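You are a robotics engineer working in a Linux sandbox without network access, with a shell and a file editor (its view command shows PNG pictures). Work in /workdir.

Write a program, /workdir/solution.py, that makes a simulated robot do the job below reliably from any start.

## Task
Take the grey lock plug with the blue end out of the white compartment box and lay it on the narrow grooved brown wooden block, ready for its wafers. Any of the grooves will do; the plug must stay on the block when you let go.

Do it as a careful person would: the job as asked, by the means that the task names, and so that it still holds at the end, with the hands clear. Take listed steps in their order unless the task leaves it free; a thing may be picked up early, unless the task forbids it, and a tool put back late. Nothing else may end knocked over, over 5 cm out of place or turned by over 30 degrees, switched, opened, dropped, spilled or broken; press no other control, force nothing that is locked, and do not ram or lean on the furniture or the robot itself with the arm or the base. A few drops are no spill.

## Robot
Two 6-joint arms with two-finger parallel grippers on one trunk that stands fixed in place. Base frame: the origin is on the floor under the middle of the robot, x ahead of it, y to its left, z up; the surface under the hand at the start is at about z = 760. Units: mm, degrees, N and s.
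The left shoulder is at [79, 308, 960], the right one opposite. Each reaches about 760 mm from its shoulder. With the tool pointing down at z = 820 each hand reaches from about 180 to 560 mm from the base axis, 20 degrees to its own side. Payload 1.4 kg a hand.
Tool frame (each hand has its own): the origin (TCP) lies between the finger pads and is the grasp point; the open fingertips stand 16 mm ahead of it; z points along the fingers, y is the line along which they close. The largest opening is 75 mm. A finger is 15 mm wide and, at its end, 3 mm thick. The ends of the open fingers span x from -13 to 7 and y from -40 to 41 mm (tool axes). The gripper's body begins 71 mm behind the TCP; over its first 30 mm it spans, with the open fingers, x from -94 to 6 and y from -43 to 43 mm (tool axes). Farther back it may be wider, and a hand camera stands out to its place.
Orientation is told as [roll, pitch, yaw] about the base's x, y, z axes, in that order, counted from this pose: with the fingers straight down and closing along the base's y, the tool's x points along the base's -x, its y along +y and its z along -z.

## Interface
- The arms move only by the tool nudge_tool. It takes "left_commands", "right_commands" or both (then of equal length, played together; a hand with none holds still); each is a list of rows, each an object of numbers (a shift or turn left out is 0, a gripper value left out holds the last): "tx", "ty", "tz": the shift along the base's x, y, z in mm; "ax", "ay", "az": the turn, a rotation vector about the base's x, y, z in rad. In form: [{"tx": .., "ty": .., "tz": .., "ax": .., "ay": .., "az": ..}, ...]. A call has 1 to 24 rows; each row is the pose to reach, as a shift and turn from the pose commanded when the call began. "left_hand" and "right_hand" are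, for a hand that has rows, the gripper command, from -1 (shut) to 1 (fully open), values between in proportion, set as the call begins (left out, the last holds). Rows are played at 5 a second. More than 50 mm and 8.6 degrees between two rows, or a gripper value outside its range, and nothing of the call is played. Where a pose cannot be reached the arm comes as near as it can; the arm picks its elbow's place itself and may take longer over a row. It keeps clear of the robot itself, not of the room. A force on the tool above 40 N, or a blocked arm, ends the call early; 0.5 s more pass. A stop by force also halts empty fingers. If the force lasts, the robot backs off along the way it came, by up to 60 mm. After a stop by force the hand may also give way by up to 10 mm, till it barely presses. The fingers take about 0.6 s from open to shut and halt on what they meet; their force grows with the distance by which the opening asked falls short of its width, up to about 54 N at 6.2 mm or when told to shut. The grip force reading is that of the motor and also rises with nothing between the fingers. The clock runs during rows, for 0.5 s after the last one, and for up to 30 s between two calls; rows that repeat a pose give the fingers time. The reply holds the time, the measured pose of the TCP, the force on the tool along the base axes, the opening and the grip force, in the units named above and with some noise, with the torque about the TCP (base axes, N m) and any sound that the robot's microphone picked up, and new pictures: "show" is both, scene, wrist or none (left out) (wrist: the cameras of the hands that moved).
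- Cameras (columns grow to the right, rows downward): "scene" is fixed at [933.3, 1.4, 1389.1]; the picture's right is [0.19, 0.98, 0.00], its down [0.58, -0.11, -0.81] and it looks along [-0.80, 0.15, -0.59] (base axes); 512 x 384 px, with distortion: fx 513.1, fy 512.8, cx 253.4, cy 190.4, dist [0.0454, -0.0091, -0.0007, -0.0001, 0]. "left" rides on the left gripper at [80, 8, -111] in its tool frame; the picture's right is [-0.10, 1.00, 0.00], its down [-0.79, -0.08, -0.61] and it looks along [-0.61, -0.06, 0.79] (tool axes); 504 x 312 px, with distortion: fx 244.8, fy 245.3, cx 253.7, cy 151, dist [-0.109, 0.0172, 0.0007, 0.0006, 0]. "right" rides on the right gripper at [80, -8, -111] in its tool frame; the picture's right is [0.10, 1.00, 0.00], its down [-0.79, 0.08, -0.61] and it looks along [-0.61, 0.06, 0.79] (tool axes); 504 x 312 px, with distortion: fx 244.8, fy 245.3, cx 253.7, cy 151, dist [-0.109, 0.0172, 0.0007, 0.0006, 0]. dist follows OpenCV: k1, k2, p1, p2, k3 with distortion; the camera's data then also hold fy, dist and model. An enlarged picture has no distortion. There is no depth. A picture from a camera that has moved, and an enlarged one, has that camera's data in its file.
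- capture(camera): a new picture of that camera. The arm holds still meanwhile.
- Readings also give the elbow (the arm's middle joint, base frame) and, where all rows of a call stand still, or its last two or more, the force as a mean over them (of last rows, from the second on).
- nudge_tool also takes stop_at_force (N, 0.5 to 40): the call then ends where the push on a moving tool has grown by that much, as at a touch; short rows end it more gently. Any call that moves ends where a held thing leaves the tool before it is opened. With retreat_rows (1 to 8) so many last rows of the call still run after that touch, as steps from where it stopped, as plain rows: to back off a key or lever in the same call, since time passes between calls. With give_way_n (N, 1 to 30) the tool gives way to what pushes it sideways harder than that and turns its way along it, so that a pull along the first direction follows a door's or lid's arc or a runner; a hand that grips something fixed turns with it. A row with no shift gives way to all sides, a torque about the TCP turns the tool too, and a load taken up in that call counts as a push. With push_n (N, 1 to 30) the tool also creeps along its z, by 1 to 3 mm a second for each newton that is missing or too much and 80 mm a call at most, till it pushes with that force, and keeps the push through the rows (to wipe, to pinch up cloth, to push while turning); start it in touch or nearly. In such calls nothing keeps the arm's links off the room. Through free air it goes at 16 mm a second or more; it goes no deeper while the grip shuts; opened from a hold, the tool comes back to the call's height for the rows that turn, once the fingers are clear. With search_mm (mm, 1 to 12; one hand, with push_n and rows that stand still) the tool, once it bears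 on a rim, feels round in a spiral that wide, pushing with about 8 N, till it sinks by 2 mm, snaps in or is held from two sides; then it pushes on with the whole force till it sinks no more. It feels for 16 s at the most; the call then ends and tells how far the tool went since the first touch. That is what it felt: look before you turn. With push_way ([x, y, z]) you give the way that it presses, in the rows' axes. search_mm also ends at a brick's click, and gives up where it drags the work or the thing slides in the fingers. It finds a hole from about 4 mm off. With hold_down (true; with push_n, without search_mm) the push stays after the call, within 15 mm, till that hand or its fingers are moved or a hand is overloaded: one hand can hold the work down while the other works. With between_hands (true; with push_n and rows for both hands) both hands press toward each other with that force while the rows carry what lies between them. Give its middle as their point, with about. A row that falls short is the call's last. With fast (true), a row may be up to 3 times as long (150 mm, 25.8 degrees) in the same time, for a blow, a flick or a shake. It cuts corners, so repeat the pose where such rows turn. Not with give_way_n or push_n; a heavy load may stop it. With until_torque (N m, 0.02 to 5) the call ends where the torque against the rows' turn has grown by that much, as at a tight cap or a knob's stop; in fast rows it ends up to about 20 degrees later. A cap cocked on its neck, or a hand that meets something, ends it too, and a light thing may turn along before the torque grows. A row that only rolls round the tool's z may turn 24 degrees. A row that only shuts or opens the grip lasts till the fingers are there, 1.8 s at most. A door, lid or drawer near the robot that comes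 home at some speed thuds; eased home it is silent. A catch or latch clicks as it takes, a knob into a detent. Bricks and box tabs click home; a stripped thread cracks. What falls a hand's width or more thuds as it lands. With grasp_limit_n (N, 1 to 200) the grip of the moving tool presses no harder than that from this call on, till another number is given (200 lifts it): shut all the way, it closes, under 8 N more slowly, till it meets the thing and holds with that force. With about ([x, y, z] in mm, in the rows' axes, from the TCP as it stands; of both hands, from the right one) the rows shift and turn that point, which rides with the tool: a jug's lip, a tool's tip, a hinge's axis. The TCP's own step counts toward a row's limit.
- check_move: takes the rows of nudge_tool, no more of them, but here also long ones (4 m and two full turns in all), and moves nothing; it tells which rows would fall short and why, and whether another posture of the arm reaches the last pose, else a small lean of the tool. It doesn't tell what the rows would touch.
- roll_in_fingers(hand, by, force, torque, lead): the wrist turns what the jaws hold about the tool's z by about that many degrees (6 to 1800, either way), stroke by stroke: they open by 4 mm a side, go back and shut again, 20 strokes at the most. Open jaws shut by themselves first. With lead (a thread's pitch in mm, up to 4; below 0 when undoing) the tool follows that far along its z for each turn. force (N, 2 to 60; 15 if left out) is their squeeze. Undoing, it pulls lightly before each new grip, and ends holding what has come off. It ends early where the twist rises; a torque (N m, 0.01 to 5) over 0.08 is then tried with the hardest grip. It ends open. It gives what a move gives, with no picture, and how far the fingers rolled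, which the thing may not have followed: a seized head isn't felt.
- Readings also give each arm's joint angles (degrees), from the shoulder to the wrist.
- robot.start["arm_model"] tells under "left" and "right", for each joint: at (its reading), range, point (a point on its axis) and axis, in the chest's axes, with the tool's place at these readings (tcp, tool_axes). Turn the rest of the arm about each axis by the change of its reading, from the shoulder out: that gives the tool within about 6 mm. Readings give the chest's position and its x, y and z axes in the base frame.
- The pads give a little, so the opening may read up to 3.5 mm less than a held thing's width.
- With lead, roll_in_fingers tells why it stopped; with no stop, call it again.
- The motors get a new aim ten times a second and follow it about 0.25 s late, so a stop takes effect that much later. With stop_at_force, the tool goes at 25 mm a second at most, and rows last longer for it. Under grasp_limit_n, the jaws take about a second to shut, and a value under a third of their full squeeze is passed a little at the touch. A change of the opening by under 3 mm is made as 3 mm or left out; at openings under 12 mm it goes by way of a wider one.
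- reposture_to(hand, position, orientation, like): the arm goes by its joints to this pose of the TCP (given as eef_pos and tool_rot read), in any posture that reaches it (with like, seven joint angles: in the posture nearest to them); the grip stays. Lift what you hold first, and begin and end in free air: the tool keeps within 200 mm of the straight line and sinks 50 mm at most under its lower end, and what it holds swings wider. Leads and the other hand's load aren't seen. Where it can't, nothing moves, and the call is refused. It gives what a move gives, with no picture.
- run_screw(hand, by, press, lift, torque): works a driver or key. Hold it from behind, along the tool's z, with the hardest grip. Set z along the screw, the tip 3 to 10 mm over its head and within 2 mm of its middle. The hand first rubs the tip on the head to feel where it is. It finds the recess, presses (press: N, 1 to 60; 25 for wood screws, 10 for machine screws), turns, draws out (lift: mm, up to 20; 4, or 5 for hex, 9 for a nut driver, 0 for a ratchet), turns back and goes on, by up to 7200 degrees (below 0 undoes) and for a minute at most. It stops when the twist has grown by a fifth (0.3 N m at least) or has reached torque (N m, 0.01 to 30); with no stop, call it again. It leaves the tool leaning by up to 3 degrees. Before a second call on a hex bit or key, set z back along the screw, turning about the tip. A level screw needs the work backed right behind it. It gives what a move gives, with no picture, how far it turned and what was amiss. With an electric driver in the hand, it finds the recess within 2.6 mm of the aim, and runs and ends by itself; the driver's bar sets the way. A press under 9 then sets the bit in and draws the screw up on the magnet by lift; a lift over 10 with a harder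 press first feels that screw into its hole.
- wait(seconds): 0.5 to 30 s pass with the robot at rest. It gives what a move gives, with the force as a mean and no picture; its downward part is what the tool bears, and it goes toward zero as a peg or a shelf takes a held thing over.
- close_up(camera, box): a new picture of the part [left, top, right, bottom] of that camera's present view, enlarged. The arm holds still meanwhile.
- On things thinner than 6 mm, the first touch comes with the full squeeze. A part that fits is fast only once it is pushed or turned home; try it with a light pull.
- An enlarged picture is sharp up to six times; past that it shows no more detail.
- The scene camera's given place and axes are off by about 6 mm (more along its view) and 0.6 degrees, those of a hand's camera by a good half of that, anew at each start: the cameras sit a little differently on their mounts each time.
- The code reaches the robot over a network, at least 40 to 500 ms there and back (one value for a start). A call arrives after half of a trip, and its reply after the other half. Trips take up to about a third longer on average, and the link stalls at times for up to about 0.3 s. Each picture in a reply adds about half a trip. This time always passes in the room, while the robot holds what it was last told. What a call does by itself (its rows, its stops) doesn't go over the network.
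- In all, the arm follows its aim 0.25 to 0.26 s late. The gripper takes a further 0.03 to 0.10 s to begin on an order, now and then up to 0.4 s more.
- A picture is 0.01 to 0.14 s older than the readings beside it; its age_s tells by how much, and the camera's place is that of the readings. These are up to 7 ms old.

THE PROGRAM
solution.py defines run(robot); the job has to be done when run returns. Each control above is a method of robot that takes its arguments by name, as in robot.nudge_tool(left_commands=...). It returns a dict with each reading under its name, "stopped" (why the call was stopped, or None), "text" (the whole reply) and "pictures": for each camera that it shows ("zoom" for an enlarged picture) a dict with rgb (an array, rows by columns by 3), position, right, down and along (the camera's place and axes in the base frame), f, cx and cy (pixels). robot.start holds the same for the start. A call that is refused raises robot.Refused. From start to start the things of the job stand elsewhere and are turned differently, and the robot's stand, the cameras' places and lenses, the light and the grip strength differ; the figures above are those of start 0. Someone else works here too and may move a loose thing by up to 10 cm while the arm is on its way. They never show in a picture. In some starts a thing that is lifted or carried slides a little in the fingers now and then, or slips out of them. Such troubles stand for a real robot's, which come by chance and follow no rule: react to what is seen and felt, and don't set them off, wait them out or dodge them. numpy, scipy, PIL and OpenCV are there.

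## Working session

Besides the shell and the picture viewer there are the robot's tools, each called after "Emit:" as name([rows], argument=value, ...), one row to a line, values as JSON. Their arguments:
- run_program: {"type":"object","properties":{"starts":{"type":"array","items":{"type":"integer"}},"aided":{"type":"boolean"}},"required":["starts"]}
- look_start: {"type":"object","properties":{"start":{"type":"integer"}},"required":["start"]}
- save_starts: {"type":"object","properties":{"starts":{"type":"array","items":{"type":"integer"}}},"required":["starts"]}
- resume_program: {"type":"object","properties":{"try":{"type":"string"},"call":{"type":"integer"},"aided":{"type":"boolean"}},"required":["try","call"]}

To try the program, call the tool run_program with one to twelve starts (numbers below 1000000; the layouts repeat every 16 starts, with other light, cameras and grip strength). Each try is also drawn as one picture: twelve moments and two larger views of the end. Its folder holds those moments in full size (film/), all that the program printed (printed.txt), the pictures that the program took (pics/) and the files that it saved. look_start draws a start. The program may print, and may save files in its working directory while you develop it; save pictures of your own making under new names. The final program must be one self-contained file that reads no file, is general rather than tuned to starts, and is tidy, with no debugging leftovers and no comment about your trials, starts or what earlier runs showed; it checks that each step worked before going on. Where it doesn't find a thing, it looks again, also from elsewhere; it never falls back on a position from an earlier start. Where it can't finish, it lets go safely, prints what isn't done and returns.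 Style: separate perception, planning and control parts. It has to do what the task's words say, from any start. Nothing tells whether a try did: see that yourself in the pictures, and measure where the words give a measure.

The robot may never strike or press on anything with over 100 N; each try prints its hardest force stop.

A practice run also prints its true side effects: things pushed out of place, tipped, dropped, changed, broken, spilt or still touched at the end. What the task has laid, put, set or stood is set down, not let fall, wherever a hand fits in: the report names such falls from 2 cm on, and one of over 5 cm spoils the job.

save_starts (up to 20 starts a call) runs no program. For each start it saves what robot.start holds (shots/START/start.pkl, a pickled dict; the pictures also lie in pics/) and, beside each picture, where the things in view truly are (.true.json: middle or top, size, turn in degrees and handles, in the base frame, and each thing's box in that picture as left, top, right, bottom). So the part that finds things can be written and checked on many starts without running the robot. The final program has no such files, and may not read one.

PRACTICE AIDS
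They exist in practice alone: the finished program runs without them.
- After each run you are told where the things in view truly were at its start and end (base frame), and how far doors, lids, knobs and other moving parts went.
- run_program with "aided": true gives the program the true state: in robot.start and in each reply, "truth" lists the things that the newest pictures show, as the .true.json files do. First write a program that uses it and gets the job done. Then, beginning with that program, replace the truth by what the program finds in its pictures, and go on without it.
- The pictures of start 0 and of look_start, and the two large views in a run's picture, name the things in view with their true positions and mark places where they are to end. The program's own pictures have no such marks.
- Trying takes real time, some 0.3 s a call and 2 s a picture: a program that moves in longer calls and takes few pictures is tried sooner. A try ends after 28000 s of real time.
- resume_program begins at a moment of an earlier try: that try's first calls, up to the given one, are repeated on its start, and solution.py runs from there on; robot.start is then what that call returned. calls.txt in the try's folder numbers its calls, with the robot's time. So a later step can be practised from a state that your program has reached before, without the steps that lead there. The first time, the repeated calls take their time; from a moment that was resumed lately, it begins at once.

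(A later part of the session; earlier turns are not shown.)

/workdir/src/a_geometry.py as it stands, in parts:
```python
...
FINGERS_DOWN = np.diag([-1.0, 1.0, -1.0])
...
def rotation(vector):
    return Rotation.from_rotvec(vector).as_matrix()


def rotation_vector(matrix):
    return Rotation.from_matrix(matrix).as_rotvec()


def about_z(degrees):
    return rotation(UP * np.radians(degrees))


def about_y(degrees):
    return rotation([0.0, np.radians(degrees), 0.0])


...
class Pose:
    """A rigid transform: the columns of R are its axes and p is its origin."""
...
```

View /tmp/m.png

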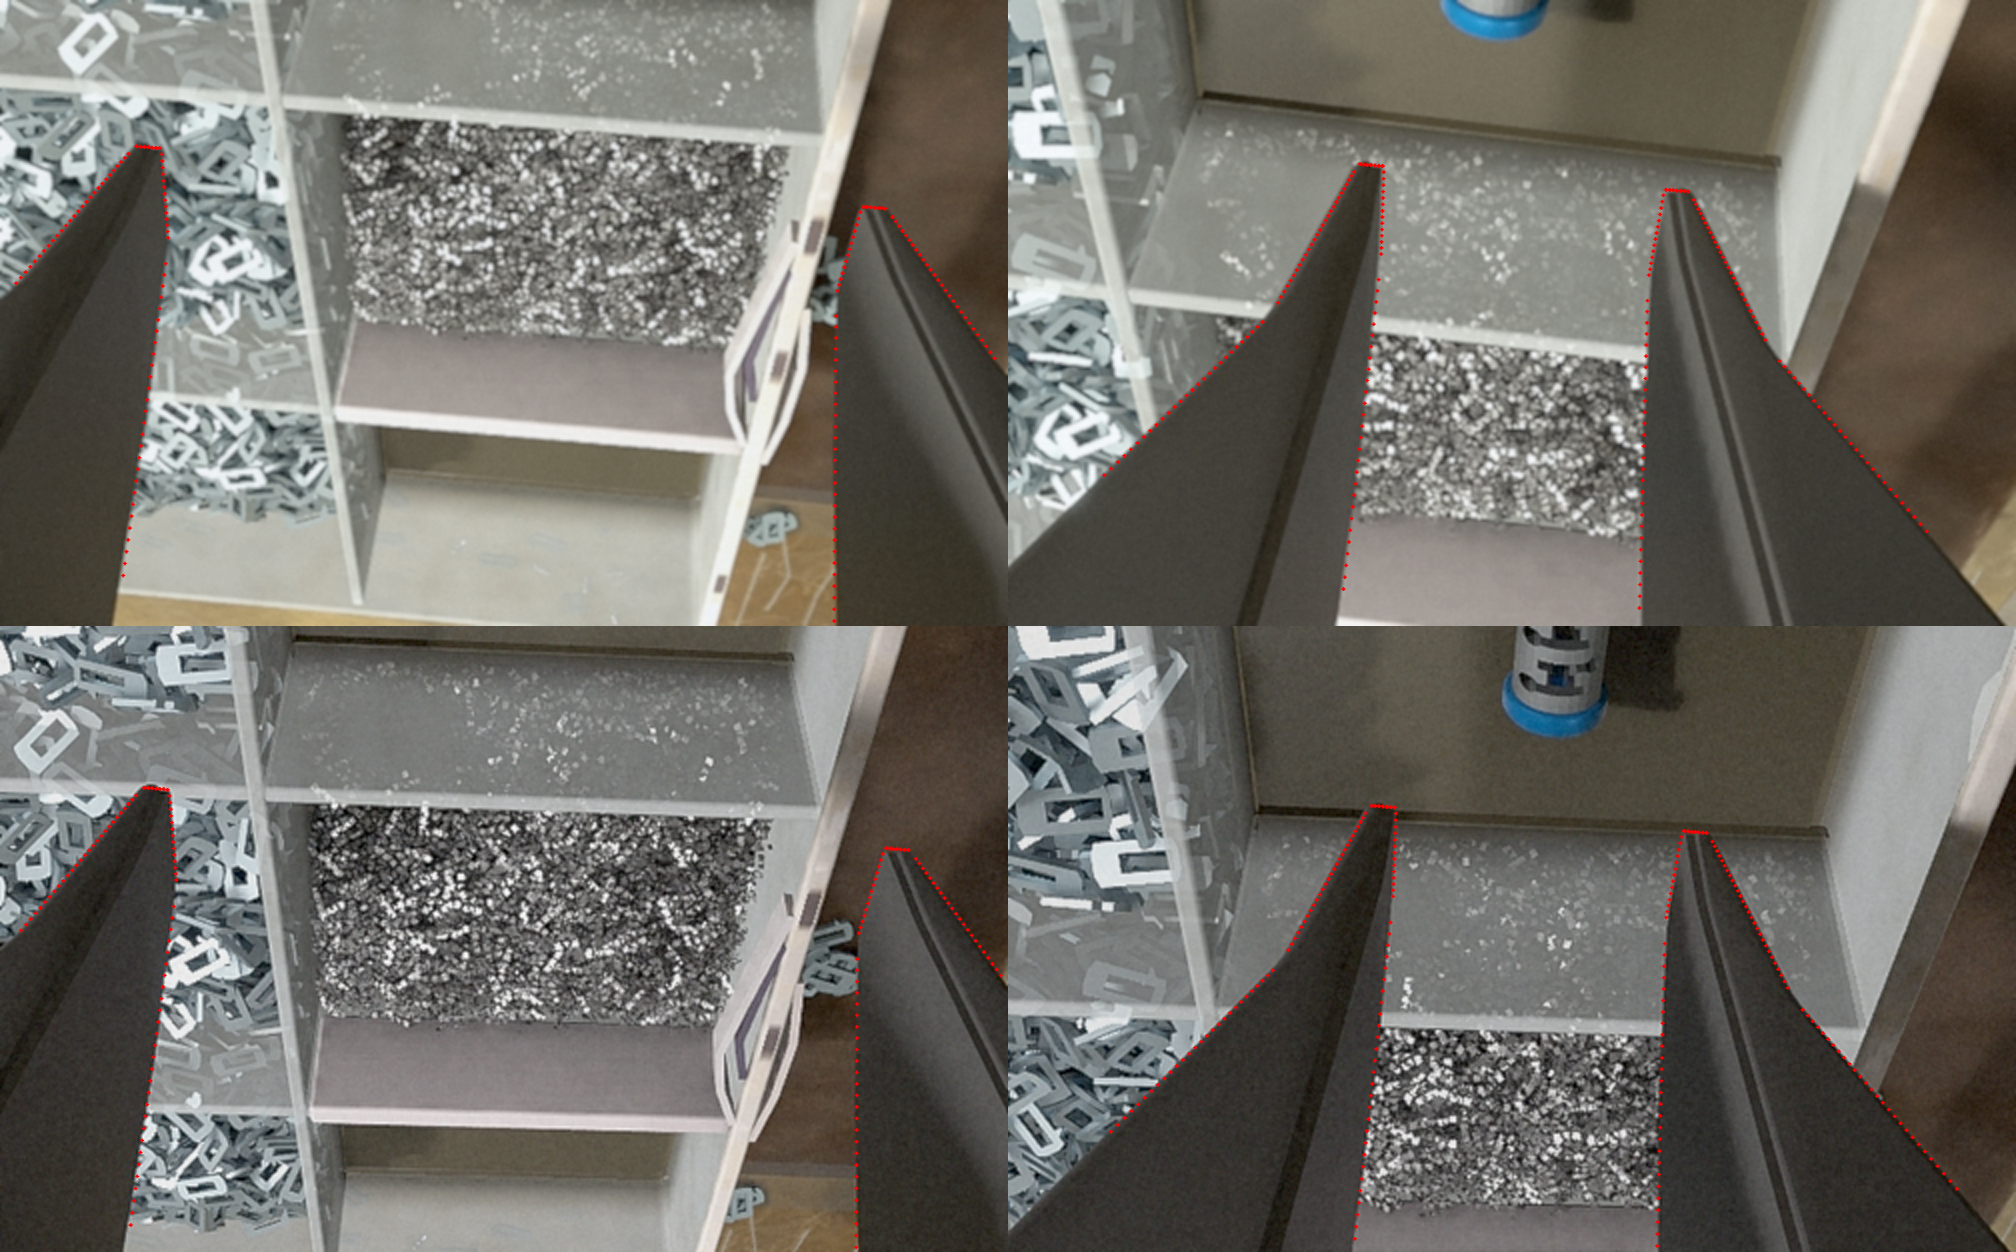

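```bash
cd /workdir; grep -rl "check" runs/*/calls.txt | head; cat runs/002_start0/printed.txt | cut -c1-600 | head -40; python - <<'E'
import pickle
st=pickle.load(open('/workdir/shots/0/start.pkl','rb'))
print(st.keys()); print(st['arm_model']['right']); print({k:v for k,v in st['pictures']['right'].items() if k!='rgb'})
E
```

```text
{'name': 'lock plug', 'centre': [380.0, -23.0, 770.0], 'size': [33.0, 14.0, 14.0], 'yaw': -135.0, 'tilt': 3, 'foot_top_z': [762.0, 778.0]} {'name': 'grooved block', 'centre': [288.0, -125.0, 769.0], 'size': [22.0, 100.0, 18.0], 'yaw': 31.0, 'tilt': 0, 'foot_top_z': [760.0, 778.0]}
cmd [380. -23. 880.] [ 0.  0. 45.]
clock: 2.5
left_eef_pos: [293.2, 416.0, 966.8]
left_tool_rot: [0.9, -0.1, 0.4]
left_force: [-0.9, -0.1, 0.6]
left_mean force: [0.08, 0.06, 0.29]
left_ft_torque: [0.01, 0.0, 0.01]
left_opening: 75.0
left_gripper_force: 0.1
left_joint angles: [-22.3, 5.8, 0.0, 101.4, 72.3, 90.8, -21.9]
left_elbow: [102.8, 318.3, 1223.0]
right_eef_pos: [378.3, -23.5, 882.9]
right_tool_rot: [0.3, -0.8, 44.6]
right_force: [-5.7, -4.3, -0.8]
right_mean force: [-5.98, -4.97, -1.31]
right_ft_torque: [0.05, 0.0, -0.05]
right_opening: 30.2
right_gripper_force: 0.0
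right_joint angles: [41.2, 46.3, 0.0, 61.7, 71.2, 89.6, -3.4]
right_elbow: [219.1, -161.1, 1143.1]
right joints allow a turn about the tool's z of: [120.0, -110.0]
chest position: [-0.1, 0.1, 960.0]
chest axes: [[1.0, 0.0, 0.0], [0.0, 1.0, 0.0], [0.0, 0.0, 1.0]]
{'name': 'lock plug', 'centre': [380.0, -23.0, 770.0], 'size': [33.0, 14.0, 14.0], 'yaw': -135.0, 'tilt': 3, 'foot_top_z': [762.0, 778.0]}
{'name': 'grooved block', 'centre': [288.0, -125.0, 769.0], 'size': [22.0, 100.0, 18.0], 'yaw': 31.0, 'tilt': 0, 'foot_top_z': [760.0, 778.0]}
cmd [380. -23. 830.] [ 0.  0. 45.]
clock: 4.5
left_eef_pos: [293.2, 416.0, 966.8]
left_tool_rot: [0.9, -0.1, 0.4]
left_force: [-0.7, 0.3, 0.4]
left_mean force: [0.07, -0.01, 0.19]
left_ft_torque: [0.01, 0.01, -0.02]
left_opening: 75.0
left_gripper_force: 0.1
left_joint angles: [-22.3, 5.8, 0.0, 101.4, 72.3, 90.8, -21.9]
left_elbow: [102.8, 318.3, 1223.0]
right_eef_pos: [380.7, -21.2, 835.6]
right_tool_rot: [0.3, -0.9, 44.6]
right_force: [-0.6, -0.4, 0.8]
dict_keys(['stopped', 'text', 'clock', 'left_eef_pos', 'left_tool_rot', 'left_force', 'left_ft_torque', 'left_opening', 'left_gripper_force', 'left_joint angles', 'left_elbow', 'right_eef_pos', 'right_tool_rot', 'right_force', 'right_ft_torque', 'right_opening', 'right_gripper_force', 'right_joint angles', 'right_elbow', 'chest position', 'chest axes', 'pictures', 'arm_model'])
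{'at': [16.53, 13.9, 0.0, 92.58, 73.19, 89.57, 16.53], 'range': [[-148.0, 173.0], [-88.0, 118.0], [0.0, 0.0], [2.0, 175.0], [-88.0, 88.0], [2.0, 178.0], [-118.0, 118.0]], 'point': [[60.0, -300.0, -40.9], [79.2, -294.3, 0.0], [79.2, -294.3, 0.0], [140.0, -276.2, 256.3], [381.5, -204.5, 244.3], [419.8, -193.2, 170.5], [382.0, -204.1, 135.0]], 'axis': [[0.0, 0.0, 1.0], [-0.2846, 0.9586, 0.0], [0.0, 0.0, 0.0], [-0.2846, 0.9586, 0.0], [-0.2846, 0.9586, 0.0], [-0.9586, -0.2846, -0.0058], [0.0034, 0.0089, -1.0]], 'slides': [False, False, False, False, False, False, False], 'tcp': [338.5, -202.9, 3.9], 'tool_axes': [[-1.0, 0.0, -0.0034], [-0.0001, 1.0, 0.0089], [0.0034, 0.0089, -1.0]]}
{'position': array([ 258.2, -211.7, 1074.4]), 'right': array([-0.0974,  0.9952,  0.0085]), 'down': array([0.7844, 0.0715, 0.616 ]), 'along': array([ 0.6125,  0.0666, -0.7877]), 'f': 244.8, 'cx': 253.7, 'cy': 151.0, 'fy': 245.3, 'dist': array([-0.109 ,  0.0172,  0.0007,  0.0006,  0.    ]), 'model': 'radial', 'age_s': 0.027}
```

```bash
cd /workdir; python - <<'E'
s=open('src/b_vision.py').read()
a=s.index('    CUTS = '); b=s.index('    FLAT_X')
s=s[:a]+'''    CUTS = ((16.0, -4.9, 0.0, 2.7), (-11.5, -32.0, 1.1, 7.65),
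            (-35.0, -53.0, 1.6, 17.5), (-52.0, -92.0, 2.0, 24.0))
'''+s[b:]
open('src/b_vision.py','w').write(s)
E
cat src/a_geometry.py > solution.py; cat >> solution.py <<'E'
def run(robot):
    st=robot.start
    T=Pose(Rotation.from_euler('xyz',st['right_tool_rot'],degrees=True).as_matrix()@FINGERS_DOWN,st['right_eef_pos'])
    def ask(items,full=False):
        rows=[]
        for p,h,l in items:
            R=about_z(h)@about_y(-l)@FINGERS_DOWN
            rows.append(dict(zip(('tx','ty','tz','ax','ay','az'),map(float,np.r_[np.array(p)-T.p,rotation_vector(R@T.R.T)]))))
        r=robot.check_move(right_commands=rows)
        print(items[-1],{k:v for k,v in r.items()} if full else r['text'][:330])
    ask([((380,-23,850),45,13),((380,-23,779),45,13)],True)
    ask([((450,48,900),45,13),((450,48,779),45,13)],True)
    ask([((217,-59,850),-47,13),((217,-59,795),-47,13)])
    ask([((202,-106,850),-32,13),((202,-106,795),-32,13)])
    ask([((202,-106,850),60,13),((202,-106,850),148,13),((202,-106,795),148,13)])
    ask([((170,-106,850),0,13),((170,-106,795),0,13)])
    ask([((300,-106,850),-90,13),((300,-106,795),-90,13)])
E
```

```text
(no output)
```

Emit:
run_program(starts=[0], aided=true)

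```text
start 0: the program ran to its end; ended at 2 s after 7 calls; force stops 0; side effects: none; picture: runs/008_start0/film.png
truly, at the start (base frame, mm): lock plug middle [380.0, -23.0, 770.0], turned -135.0 degrees; grooved block middle [288.0, -125.0, 769.0], turned 31.0 degrees; key ring middle [313.0, -274.0, 781.0], turned to 17.8 degrees (shut -150.0, open 150.0); key pair middle [279.0, -263.0, 785.0], turned 156.0 degrees; second key middle [336.0, -276.0, 779.0], turned to 1.8 degrees (shut -150.0, open 150.0); second key middle [322.0, -257.0, 769.0], turned to 24.1 degrees (shut -150.0, open 150.0); key ring middle [307.0, -227.0, 764.0], turned to -39.6 degrees (shut -150.0, open 150.0); key pair middle [291.0, -197.0, 764.0], turned 131.0 degrees; second key middle [354.0, -289.0, 775.0], turned to 39.9 degrees (shut -150.0, open 150.0); second key middle [314.0, -249.0, 763.0], turned to 32.5 degrees (shut -150.0, open 150.0); second key middle [291.0, -300.0, 784.0], turned to 19.4 degrees (shut -150.0, open 150.0); key ring middle [306.0, -318.0, 788.0], turned to -6.8 degrees (shut -150.0, open 150.0); key pair middle [313.0, -292.0, 777.0], turned 67.0 degrees; second key middle [282.0, -319.0, 794.0], turned to 47.5 degrees (shut -150.0, open 150.0); key pair middle [242.0, -218.0, 779.0], turned 83.0 degrees; second key middle [252.0, -223.0, 769.0], turned to 51.1 degrees (shut -150.0, open 150.0)
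truly, at the end (base frame, mm): lock plug middle [380.0, -23.0, 770.0], turned -135.0 degrees; grooved block middle [288.0, -125.0, 769.0], turned 31.0 degrees; key ring middle [313.0, -274.0, 781.0], turned to 17.8 degrees (shut -150.0, open 150.0); key pair middle [279.0, -263.0, 785.0], turned 156.0 degrees; second key middle [336.0, -276.0, 779.0], turned to 1.8 degrees (shut -150.0, open 150.0); second key middle [322.0, -257.0, 769.0], turned to 24.1 degrees (shut -150.0, open 150.0); key ring middle [307.0, -227.0, 764.0], turned to -39.6 degrees (shut -150.0, open 150.0); key pair middle [291.0, -197.0, 764.0], turned 131.0 degrees; second key middle [354.0, -289.0, 775.0], turned to 39.9 degrees (shut -150.0, open 150.0); second key middle [314.0, -249.0, 763.0], turned to 32.5 degrees (shut -150.0, open 150.0); second key middle [291.0, -300.0, 784.0], turned to 19.4 degrees (shut -150.0, open 150.0); key ring middle [306.0, -318.0, 788.0], turned to -6.8 degrees (shut -150.0, open 150.0); key pair middle [313.0, -292.0, 777.0], turned 67.0 degrees; second key middle [282.0, -319.0, 794.0], turned to 47.5 degrees (shut -150.0, open 150.0); key pair middle [242.0, -218.0, 779.0], turned 83.0 degrees; second key middle [252.0, -223.0, 769.0], turned to 51.1 degrees (shut -150.0, open 150.0)
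truly, parts that move: key ring turns from -150 (shut) to 150 (open) degrees: 17.8 at the start, 17.8 to 17.8 on the way, 17.8 at the end; second key turns from -150 (shut) to 150 (open) degrees: 1.8 at the start, 1.8 to 1.8 on the way, 1.8 at the end; second key turns from -150 (shut) to 150 (open) degrees: 24.1 at the start, 24.1 to 24.1 on the way, 24.1 at the end; key ring turns from -150 (shut) to 150 (open) degrees: -39.6 at the start, -39.6 to -39.6 on the way, -39.6 at the end; second key turns from -150 (shut) to 150 (open) degrees: 39.9 at the start, 39.9 to 39.9 on the way, 39.9 at the end; second key turns from -150 (shut) to 150 (open) degrees: 32.5 at the start, 32.5 to 32.5 on the way, 32.5 at the end; second key turns from -150 (shut) to 150 (open) degrees: 19.4 at the start, 19.4 to 19.4 on the way, 19.4 at the end; key ring turns from -150 (shut) to 150 (open) degrees: -6.8 at the start, -6.8 to -6.8 on the way, -6.8 at the end
-150.0, 150.0]}, {'name': 'second key', 'centre': [314.0, -249.0, 763.0], 'moves': 'turns', 'axis': [-0.02, -0.01, 1.0], 'pivot': [307.0, -240.0, 763.0], 'now': 32.5, 'shut_open': [-150.0, 150.0]}, {'name': 'second key', 'centre': [291.0, -300.0, 784.0], 'moves': 'turns', 'axis': [-0.03, 0.2, 0.98], 'pivot': [300.0, -307.0, 786.0], 'now': 19.4, 'shut_open': [-150.0, 150.0]}, {'name': 'key ring', 'centre': [306.0, -318.0, 788.0], 'moves': 'turns', 'axis': [-0.03, 0.2, 0.98], 'pivot': [312.0, -328.0, 790.0], 'now': -6.8, 'shut_open': [-150.0, 150.0]}, {'name': 'key pair', 'centre': [313.0, -292.0, 777.0], 'size': [56.0, 25.0, 6.0], 'yaw': 67.0, 'tilt': 13, 'foot_top_z': [768.0, 786.0]}, {'name': 'second key', 'centre': [282.0, -319.0, 794.0], 'moves': 'turns', 'axis': [-0.14, 0.09, 0.99], 'pivot': [277.0, -329.0, 794.0], 'now': 47.5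, 'shut_open': [-150.0, 150.0]}, {'name': 'key pair', 'centre': [242.0, -218.0, 779.0], 'size': [56.0, 25.0, 6.0], 'yaw': 83.0, 'tilt': 10, 'foot_top_z': [771.0, 787.0]}, {'name': 'second key', 'centre': [252.0, -223.0, 769.0], 'moves': 'turns', 'axis': [0.0, -0.04, 1.0], 'pivot': [243.0, -229.0, 769.0], 'now': 51.1, 'shut_open': [-150.0, 150.0]}], 'pictures': {}}
((217, -59, 795), -47, 13) right hand would fall short: row 2 (row 2: the arm would meet the robot's body; short by 21.0 mm and 0.0 degrees; no clear posture reaches the last pose from here; it does with the tool turned by [-10.0, 11.0, -3.0] degrees about the base axes)
((202, -106, 795), -32, 13) right hand would fall short: row 2 (row 2: the arm would meet the robot's body; short by 35.0 mm and 0.0 degrees; no clear posture reaches the last pose from here; it does with the tool turned by [-3.0, 14.0, -2.0] degrees about the base axes)
((202, -106, 795), 148, 13) right hand would fall short: row 1, 2, 3 (row 1: the arm would meet the robot's body; short by 5.0 mm and 2.0 degrees; no clear posture reaches the last pose from here; it does with the tool turned by [-6.0, 29.0, 5.0] degrees about the base axes)
((170, -106, 795), 0, 13) right hand would fall short: row 2 (row 2: the arm would meet the robot's body; short by 54.0 mm and 0.0 degrees; no clear posture reaches the last pose from here)
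((300, -106, 795), -90, 13) right hand would fall short: row 1, 2 (row 1: joint 6 at its end (1 is at the shoulder); short by 15.0 mm and 8.0 degrees; no clear posture reaches the last pose from here; it does with the tool turned by [21.0, 21.0, -5.0] degrees about the base axes)
```

```bash
cd /workdir; cut -c1-520 runs/008_start0/printed.txt | head -3; python - <<'E'
import pickle,numpy as np
for s in range(16):
    st=pickle.load(open(f'/workdir/shots/{s}/start.pkl','rb'))
    print(s,st['chest position'],st['right_eef_pos'],st['left_eef_pos'],st['right_tool_rot'])
E
```

```text
((380, -23, 779), 45, 13) {'stopped': None, 'text': 'every row is in reach', 'every row is in reach': '', 'truth': [{'name': 'lock plug', 'centre': [380.0, -23.0, 770.0], 'size': [33.0, 14.0, 14.0], 'yaw': -135.0, 'tilt': 3, 'foot_top_z': [762.0, 778.0]}, {'name': 'grooved block', 'centre': [288.0, -125.0, 769.0], 'size': [22.0, 100.0, 18.0], 'yaw': 31.0, 'tilt': 0, 'foot_top_z': [760.0, 778.0]}, {'name': 'key ring', 'centre': [313.0, -274.0, 781.0], 'moves': 'turns', 'axis': [0.06, -0.14, 0.99], 'pivot': [301.0, -
((450, 48, 779), 45, 13) {'stopped': None, 'text': 'right hand would fall short: row 1 (row 1: joint 4 at its end (1 is at the shoulder); short by 17.0 mm and 3.0 degrees; another posture of the arm reaches the last pose)', 'right hand would fall short': 'row 1 (row 1: joint 4 at its end (1 is at the shoulder); short by 17.0 mm and 3.0 degrees; another posture of the arm reaches the last pose)', 'truth': [{'name': 'lock plug', 'centre': [380.0, -23.0, 770.0], 'size': [33.0, 14.0, 14.0], 'yaw': -135.0, 'tilt': 3, 'f
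((217, -59, 795), -47, 13) right hand would fall short: row 2 (row 2: the arm would meet the robot's body; short by 21.0 mm and 0.0 degrees; no clear posture reaches the last pose from here; it does with the tool turned by [-10.0, 11.0, -3.0] degrees about the base axes)
0 [-0.1, 0.1, 960.0] [338.7, -202.9, 963.9] [293.2, 416.0, 966.8] [0.5, -0.2, 0.0]
1 [0.1, -0.1, 960.0] [299.5, -146.2, 963.1] [309.2, 124.5, 963.9] [0.3, 0.2, -0.1]
2 [0.1, -0.2, 960.2] [287.1, -169.3, 1019.9] [261.5, 82.8, 998.9] [0.5, -0.1, 0.0]
3 [-0.2, 0.1, 960.0] [295.9, -154.2, 991.8] [252.1, 96.6, 1012.0] [0.4, -0.1, 0.0]
4 [0.0, 0.0, 960.0] [291.6, -162.0, 1010.4] [302.1, 144.0, 1007.2] [0.4, 0.0, 0.0]
5 [-0.1, -0.1, 960.0] [299.8, -147.1, 963.9] [259.2, 83.2, 993.2] [0.5, -0.1, 0.0]
6 [0.0, -0.1, 960.1] [335.2, -205.9, 963.5] [267.9, 60.3, 963.9] [0.3, 0.3, 0.0]
7 [-0.0, 0.1, 960.0] [310.8, -118.5, 964.1] [302.7, 140.0, 1011.4] [0.5, 0.2, 0.1]
8 [0.2, 0.1, 959.8] [295.6, -152.1, 1014.9] [270.2, 450.1, 992.2] [0.5, 0.0, 0.2]
9 [0.1, 0.0, 959.9] [340.3, -197.8, 963.7] [305.6, 127.3, 965.0] [0.5, 0.0, 0.1]
10 [-0.0, 0.0, 960.2] [315.4, -109.4, 963.7] [303.9, 141.5, 964.3] [-0.2, -0.2, 0.3]
11 [0.1, 0.0, 959.9] [325.7, -221.1, 1002.2] [298.1, 399.3, 962.2] [0.4, 0.1, 0.2]
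12 [0.1, 0.0, 959.9] [300.6, -145.6, 963.8] [254.0, 102.7, 1012.2] [0.4, 0.0, -0.1]
13 [0.0, 0.0, 960.0] [311.0, -118.7, 964.3] [304.2, 133.5, 1009.1] [0.4, 0.0, 0.0]
14 [0.1, 0.1, 959.8] [305.3, -249.0, 1024.6] [257.4, 83.9, 1004.6] [0.4, -0.1, 0.0]
15 [-0.1, -0.1, 960.1] [332.3, -211.4, 963.8] [291.9, 417.7, 961.3] [0.4, 0.1, 0.0]
```

```bash
cd /workdir; cat src/a_geometry.py > solution.py; cat >> solution.py <<'E'
def run(robot):
    st=robot.start; out=open('map.txt','w')
    T=Pose(Rotation.from_euler('xyz',st['right_tool_rot'],degrees=True).as_matrix()@FINGERS_DOWN,st['right_eef_pos'])
    def ask(items):
        rows=[]
        for p,h,l,r in items:
            R=about_z(h)@rotation([np.radians(r),0,0])@about_y(-l)@FINGERS_DOWN
            rows.append(dict(zip(('tx','ty','tz','ax','ay','az'),map(float,np.r_[np.array(p)-T.p,rotation_vector(R@T.R.T)]))))
        t=robot.check_move(right_commands=rows)['text']
        if 'every row' in t: return 'ok'
        m=re.search(r'row ([\d, ]+) \(row \d+: (.*?); short by ([\d.]+)',t)
        return ('B' if 'body' in m[2] else 'J'+m[2][6]) + ':'+m[3][:-2]
    for h in (-32,148):
      for x in (218,203):
        print('h',h,'x',x,file=out)
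        for l in (-8,2,13,24,33):
            print(l,[ask([((300,-120,880),50,l,0),((300,-100,840),h,l,r),((x,-81,795),h,l,r)]) for r in (-15,0,15)],file=out)
E
```

```text
(no output)
```

Emit:
run_program(starts=[14], aided=true)

```text
start 14: the program ran to its end; ended at 15 s after 60 calls; force stops 0; side effects: none; picture: runs/009_start14/film.png
truly, at the start (base frame, mm): lock plug middle [450.0, -23.0, 770.0], turned -135.0 degrees; grooved block middle [202.0, -106.0, 771.0], turned -32.0 degrees; second key middle [352.0, -319.0, 794.0], turned to 47.5 degrees (shut -150.0, open 150.0); key ring middle [335.0, -332.0, 793.0], turned to -21.3 degrees (shut -150.0, open 150.0); key pair middle [349.0, -263.0, 785.0], turned 156.0 degrees; key pair middle [313.0, -218.0, 779.0], turned 83.0 degrees; key ring middle [301.0, -250.0, 774.0], turned to -40.8 degrees (shut -150.0, open 150.0); key pair middle [305.0, -350.0, 790.0], turned -142.0 degrees; second key middle [362.0, -300.0, 784.0], turned to 19.4 degrees (shut -150.0, open 150.0); key pair middle [364.0, -322.0, 789.0], turned 24.0 degrees; key ring middle [332.0, -338.0, 786.0], turned to 6.0 degrees (shut -150.0, open 150.0); second key middle [334.0, -295.0, 775.0], turned to -29.4 degrees (shut -150.0, open 150.0); second key middle [285.0, -267.0, 771.0], turned to 9.0 degrees (shut -150.0, open 150.0); key ring middle [377.0, -318.0, 788.0], turned to -6.8 degrees (shut -150.0, open 150.0); second key middle [300.0, -289.0, 771.0], turned to 0.5 degrees (shut -150.0, open 150.0); key ring middle [384.0, -274.0, 781.0], turned to 17.8 degrees (shut -150.0, open 150.0)
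truly, at the end (base frame, mm): lock plug middle [450.0, -23.0, 770.0], turned -135.0 degrees; grooved block middle [202.0, -106.0, 771.0], turned -32.0 degrees; second key middle [352.0, -319.0, 794.0], turned to 47.5 degrees (shut -150.0, open 150.0); key ring middle [335.0, -332.0, 793.0], turned to -21.3 degrees (shut -150.0, open 150.0); key pair middle [349.0, -263.0, 785.0], turned 156.0 degrees; key pair middle [313.0, -218.0, 779.0], turned 83.0 degrees; key ring middle [301.0, -250.0, 774.0], turned to -40.8 degrees (shut -150.0, open 150.0); key pair middle [305.0, -350.0, 790.0], turned -142.0 degrees; second key middle [362.0, -300.0, 784.0], turned to 19.4 degrees (shut -150.0, open 150.0); key pair middle [364.0, -322.0, 789.0], turned 24.0 degrees; key ring middle [332.0, -338.0, 786.0], turned to 6.0 degrees (shut -150.0, open 150.0); second key middle [334.0, -295.0, 775.0], turned to -29.4 degrees (shut -150.0, open 150.0); second key middle [285.0, -267.0, 771.0], turned to 9.0 degrees (shut -150.0, open 150.0); key ring middle [377.0, -318.0, 788.0], turned to -6.8 degrees (shut -150.0, open 150.0); second key middle [300.0, -289.0, 771.0], turned to 0.5 degrees (shut -150.0, open 150.0); key ring middle [384.0, -274.0, 781.0], turned to 17.8 degrees (shut -150.0, open 150.0)
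truly, parts that move: second key turns from -150 (shut) to 150 (open) degrees: 47.5 at the start, 47.5 to 47.5 on the way, 47.5 at the end; key ring turns from -150 (shut) to 150 (open) degrees: -21.3 at the start, -21.3 to -21.3 on the way, -21.3 at the end; key ring turns from -150 (shut) to 150 (open) degrees: -40.8 at the start, -40.8 to -40.8 on the way, -40.8 at the end; second key turns from -150 (shut) to 150 (open) degrees: 19.4 at the start, 19.4 to 19.4 on the way, 19.4 at the end; key ring turns from -150 (shut) to 150 (open) degrees: 6 at the start, 6 to 6 on the way, 6 at the end; second key turns from -150 (shut) to 150 (open) degrees: -29.4 at the start, -29.4 to -29.4 on the way, -29.4 at the end; second key turns from -150 (shut) to 150 (open) degrees: 9 at the start, 9 to 9 on the way, 9 at the end; key ring turns from -150 (shut) to 150 (open) degrees: -6.8 at the start, -6.8 to -6.8 on the way, -6.8 at the end
```

```bash
cd /workdir; cat runs/009_start14/map.txt
```

```text
h -32 x 218
-8 ['ok', 'ok', 'ok']
2 ['ok', 'ok', 'ok']
13 ['ok', 'ok', 'B:4']
24 ['Jm:64', 'B:7', 'B:18']
33 ['Jm:9', 'B:51', 'B:58']
h -32 x 203
-8 ['ok', 'ok', 'ok']
2 ['ok', 'ok', 'B:9']
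13 ['ok', 'B:10', 'B:21']
24 ['Jm:73', 'B:22', 'B:33']
33 ['Jm:9', 'B:57', 'B:66']
h 148 x 218
-8 ['Jm:34', 'Jm:32', 'Jm:28']
2 ['B:60', 'B:39', 'Jm:3']
13 ['B:43', 'B:22', 'B:8']
24 ['B:27', 'B:9', 'ok']
33 ['J6:3', 'J6:2', 'ok']
h 148 x 203
-8 ['Jm:34', 'Jm:32', 'Jm:28']
2 ['B:72', 'B:49', 'Jm:3']
13 ['B:54', 'B:35', 'Jm:20']
24 ['B:37', 'B:22', 'B:9']
33 ['J6:3', 'J6:2', 'ok']
```

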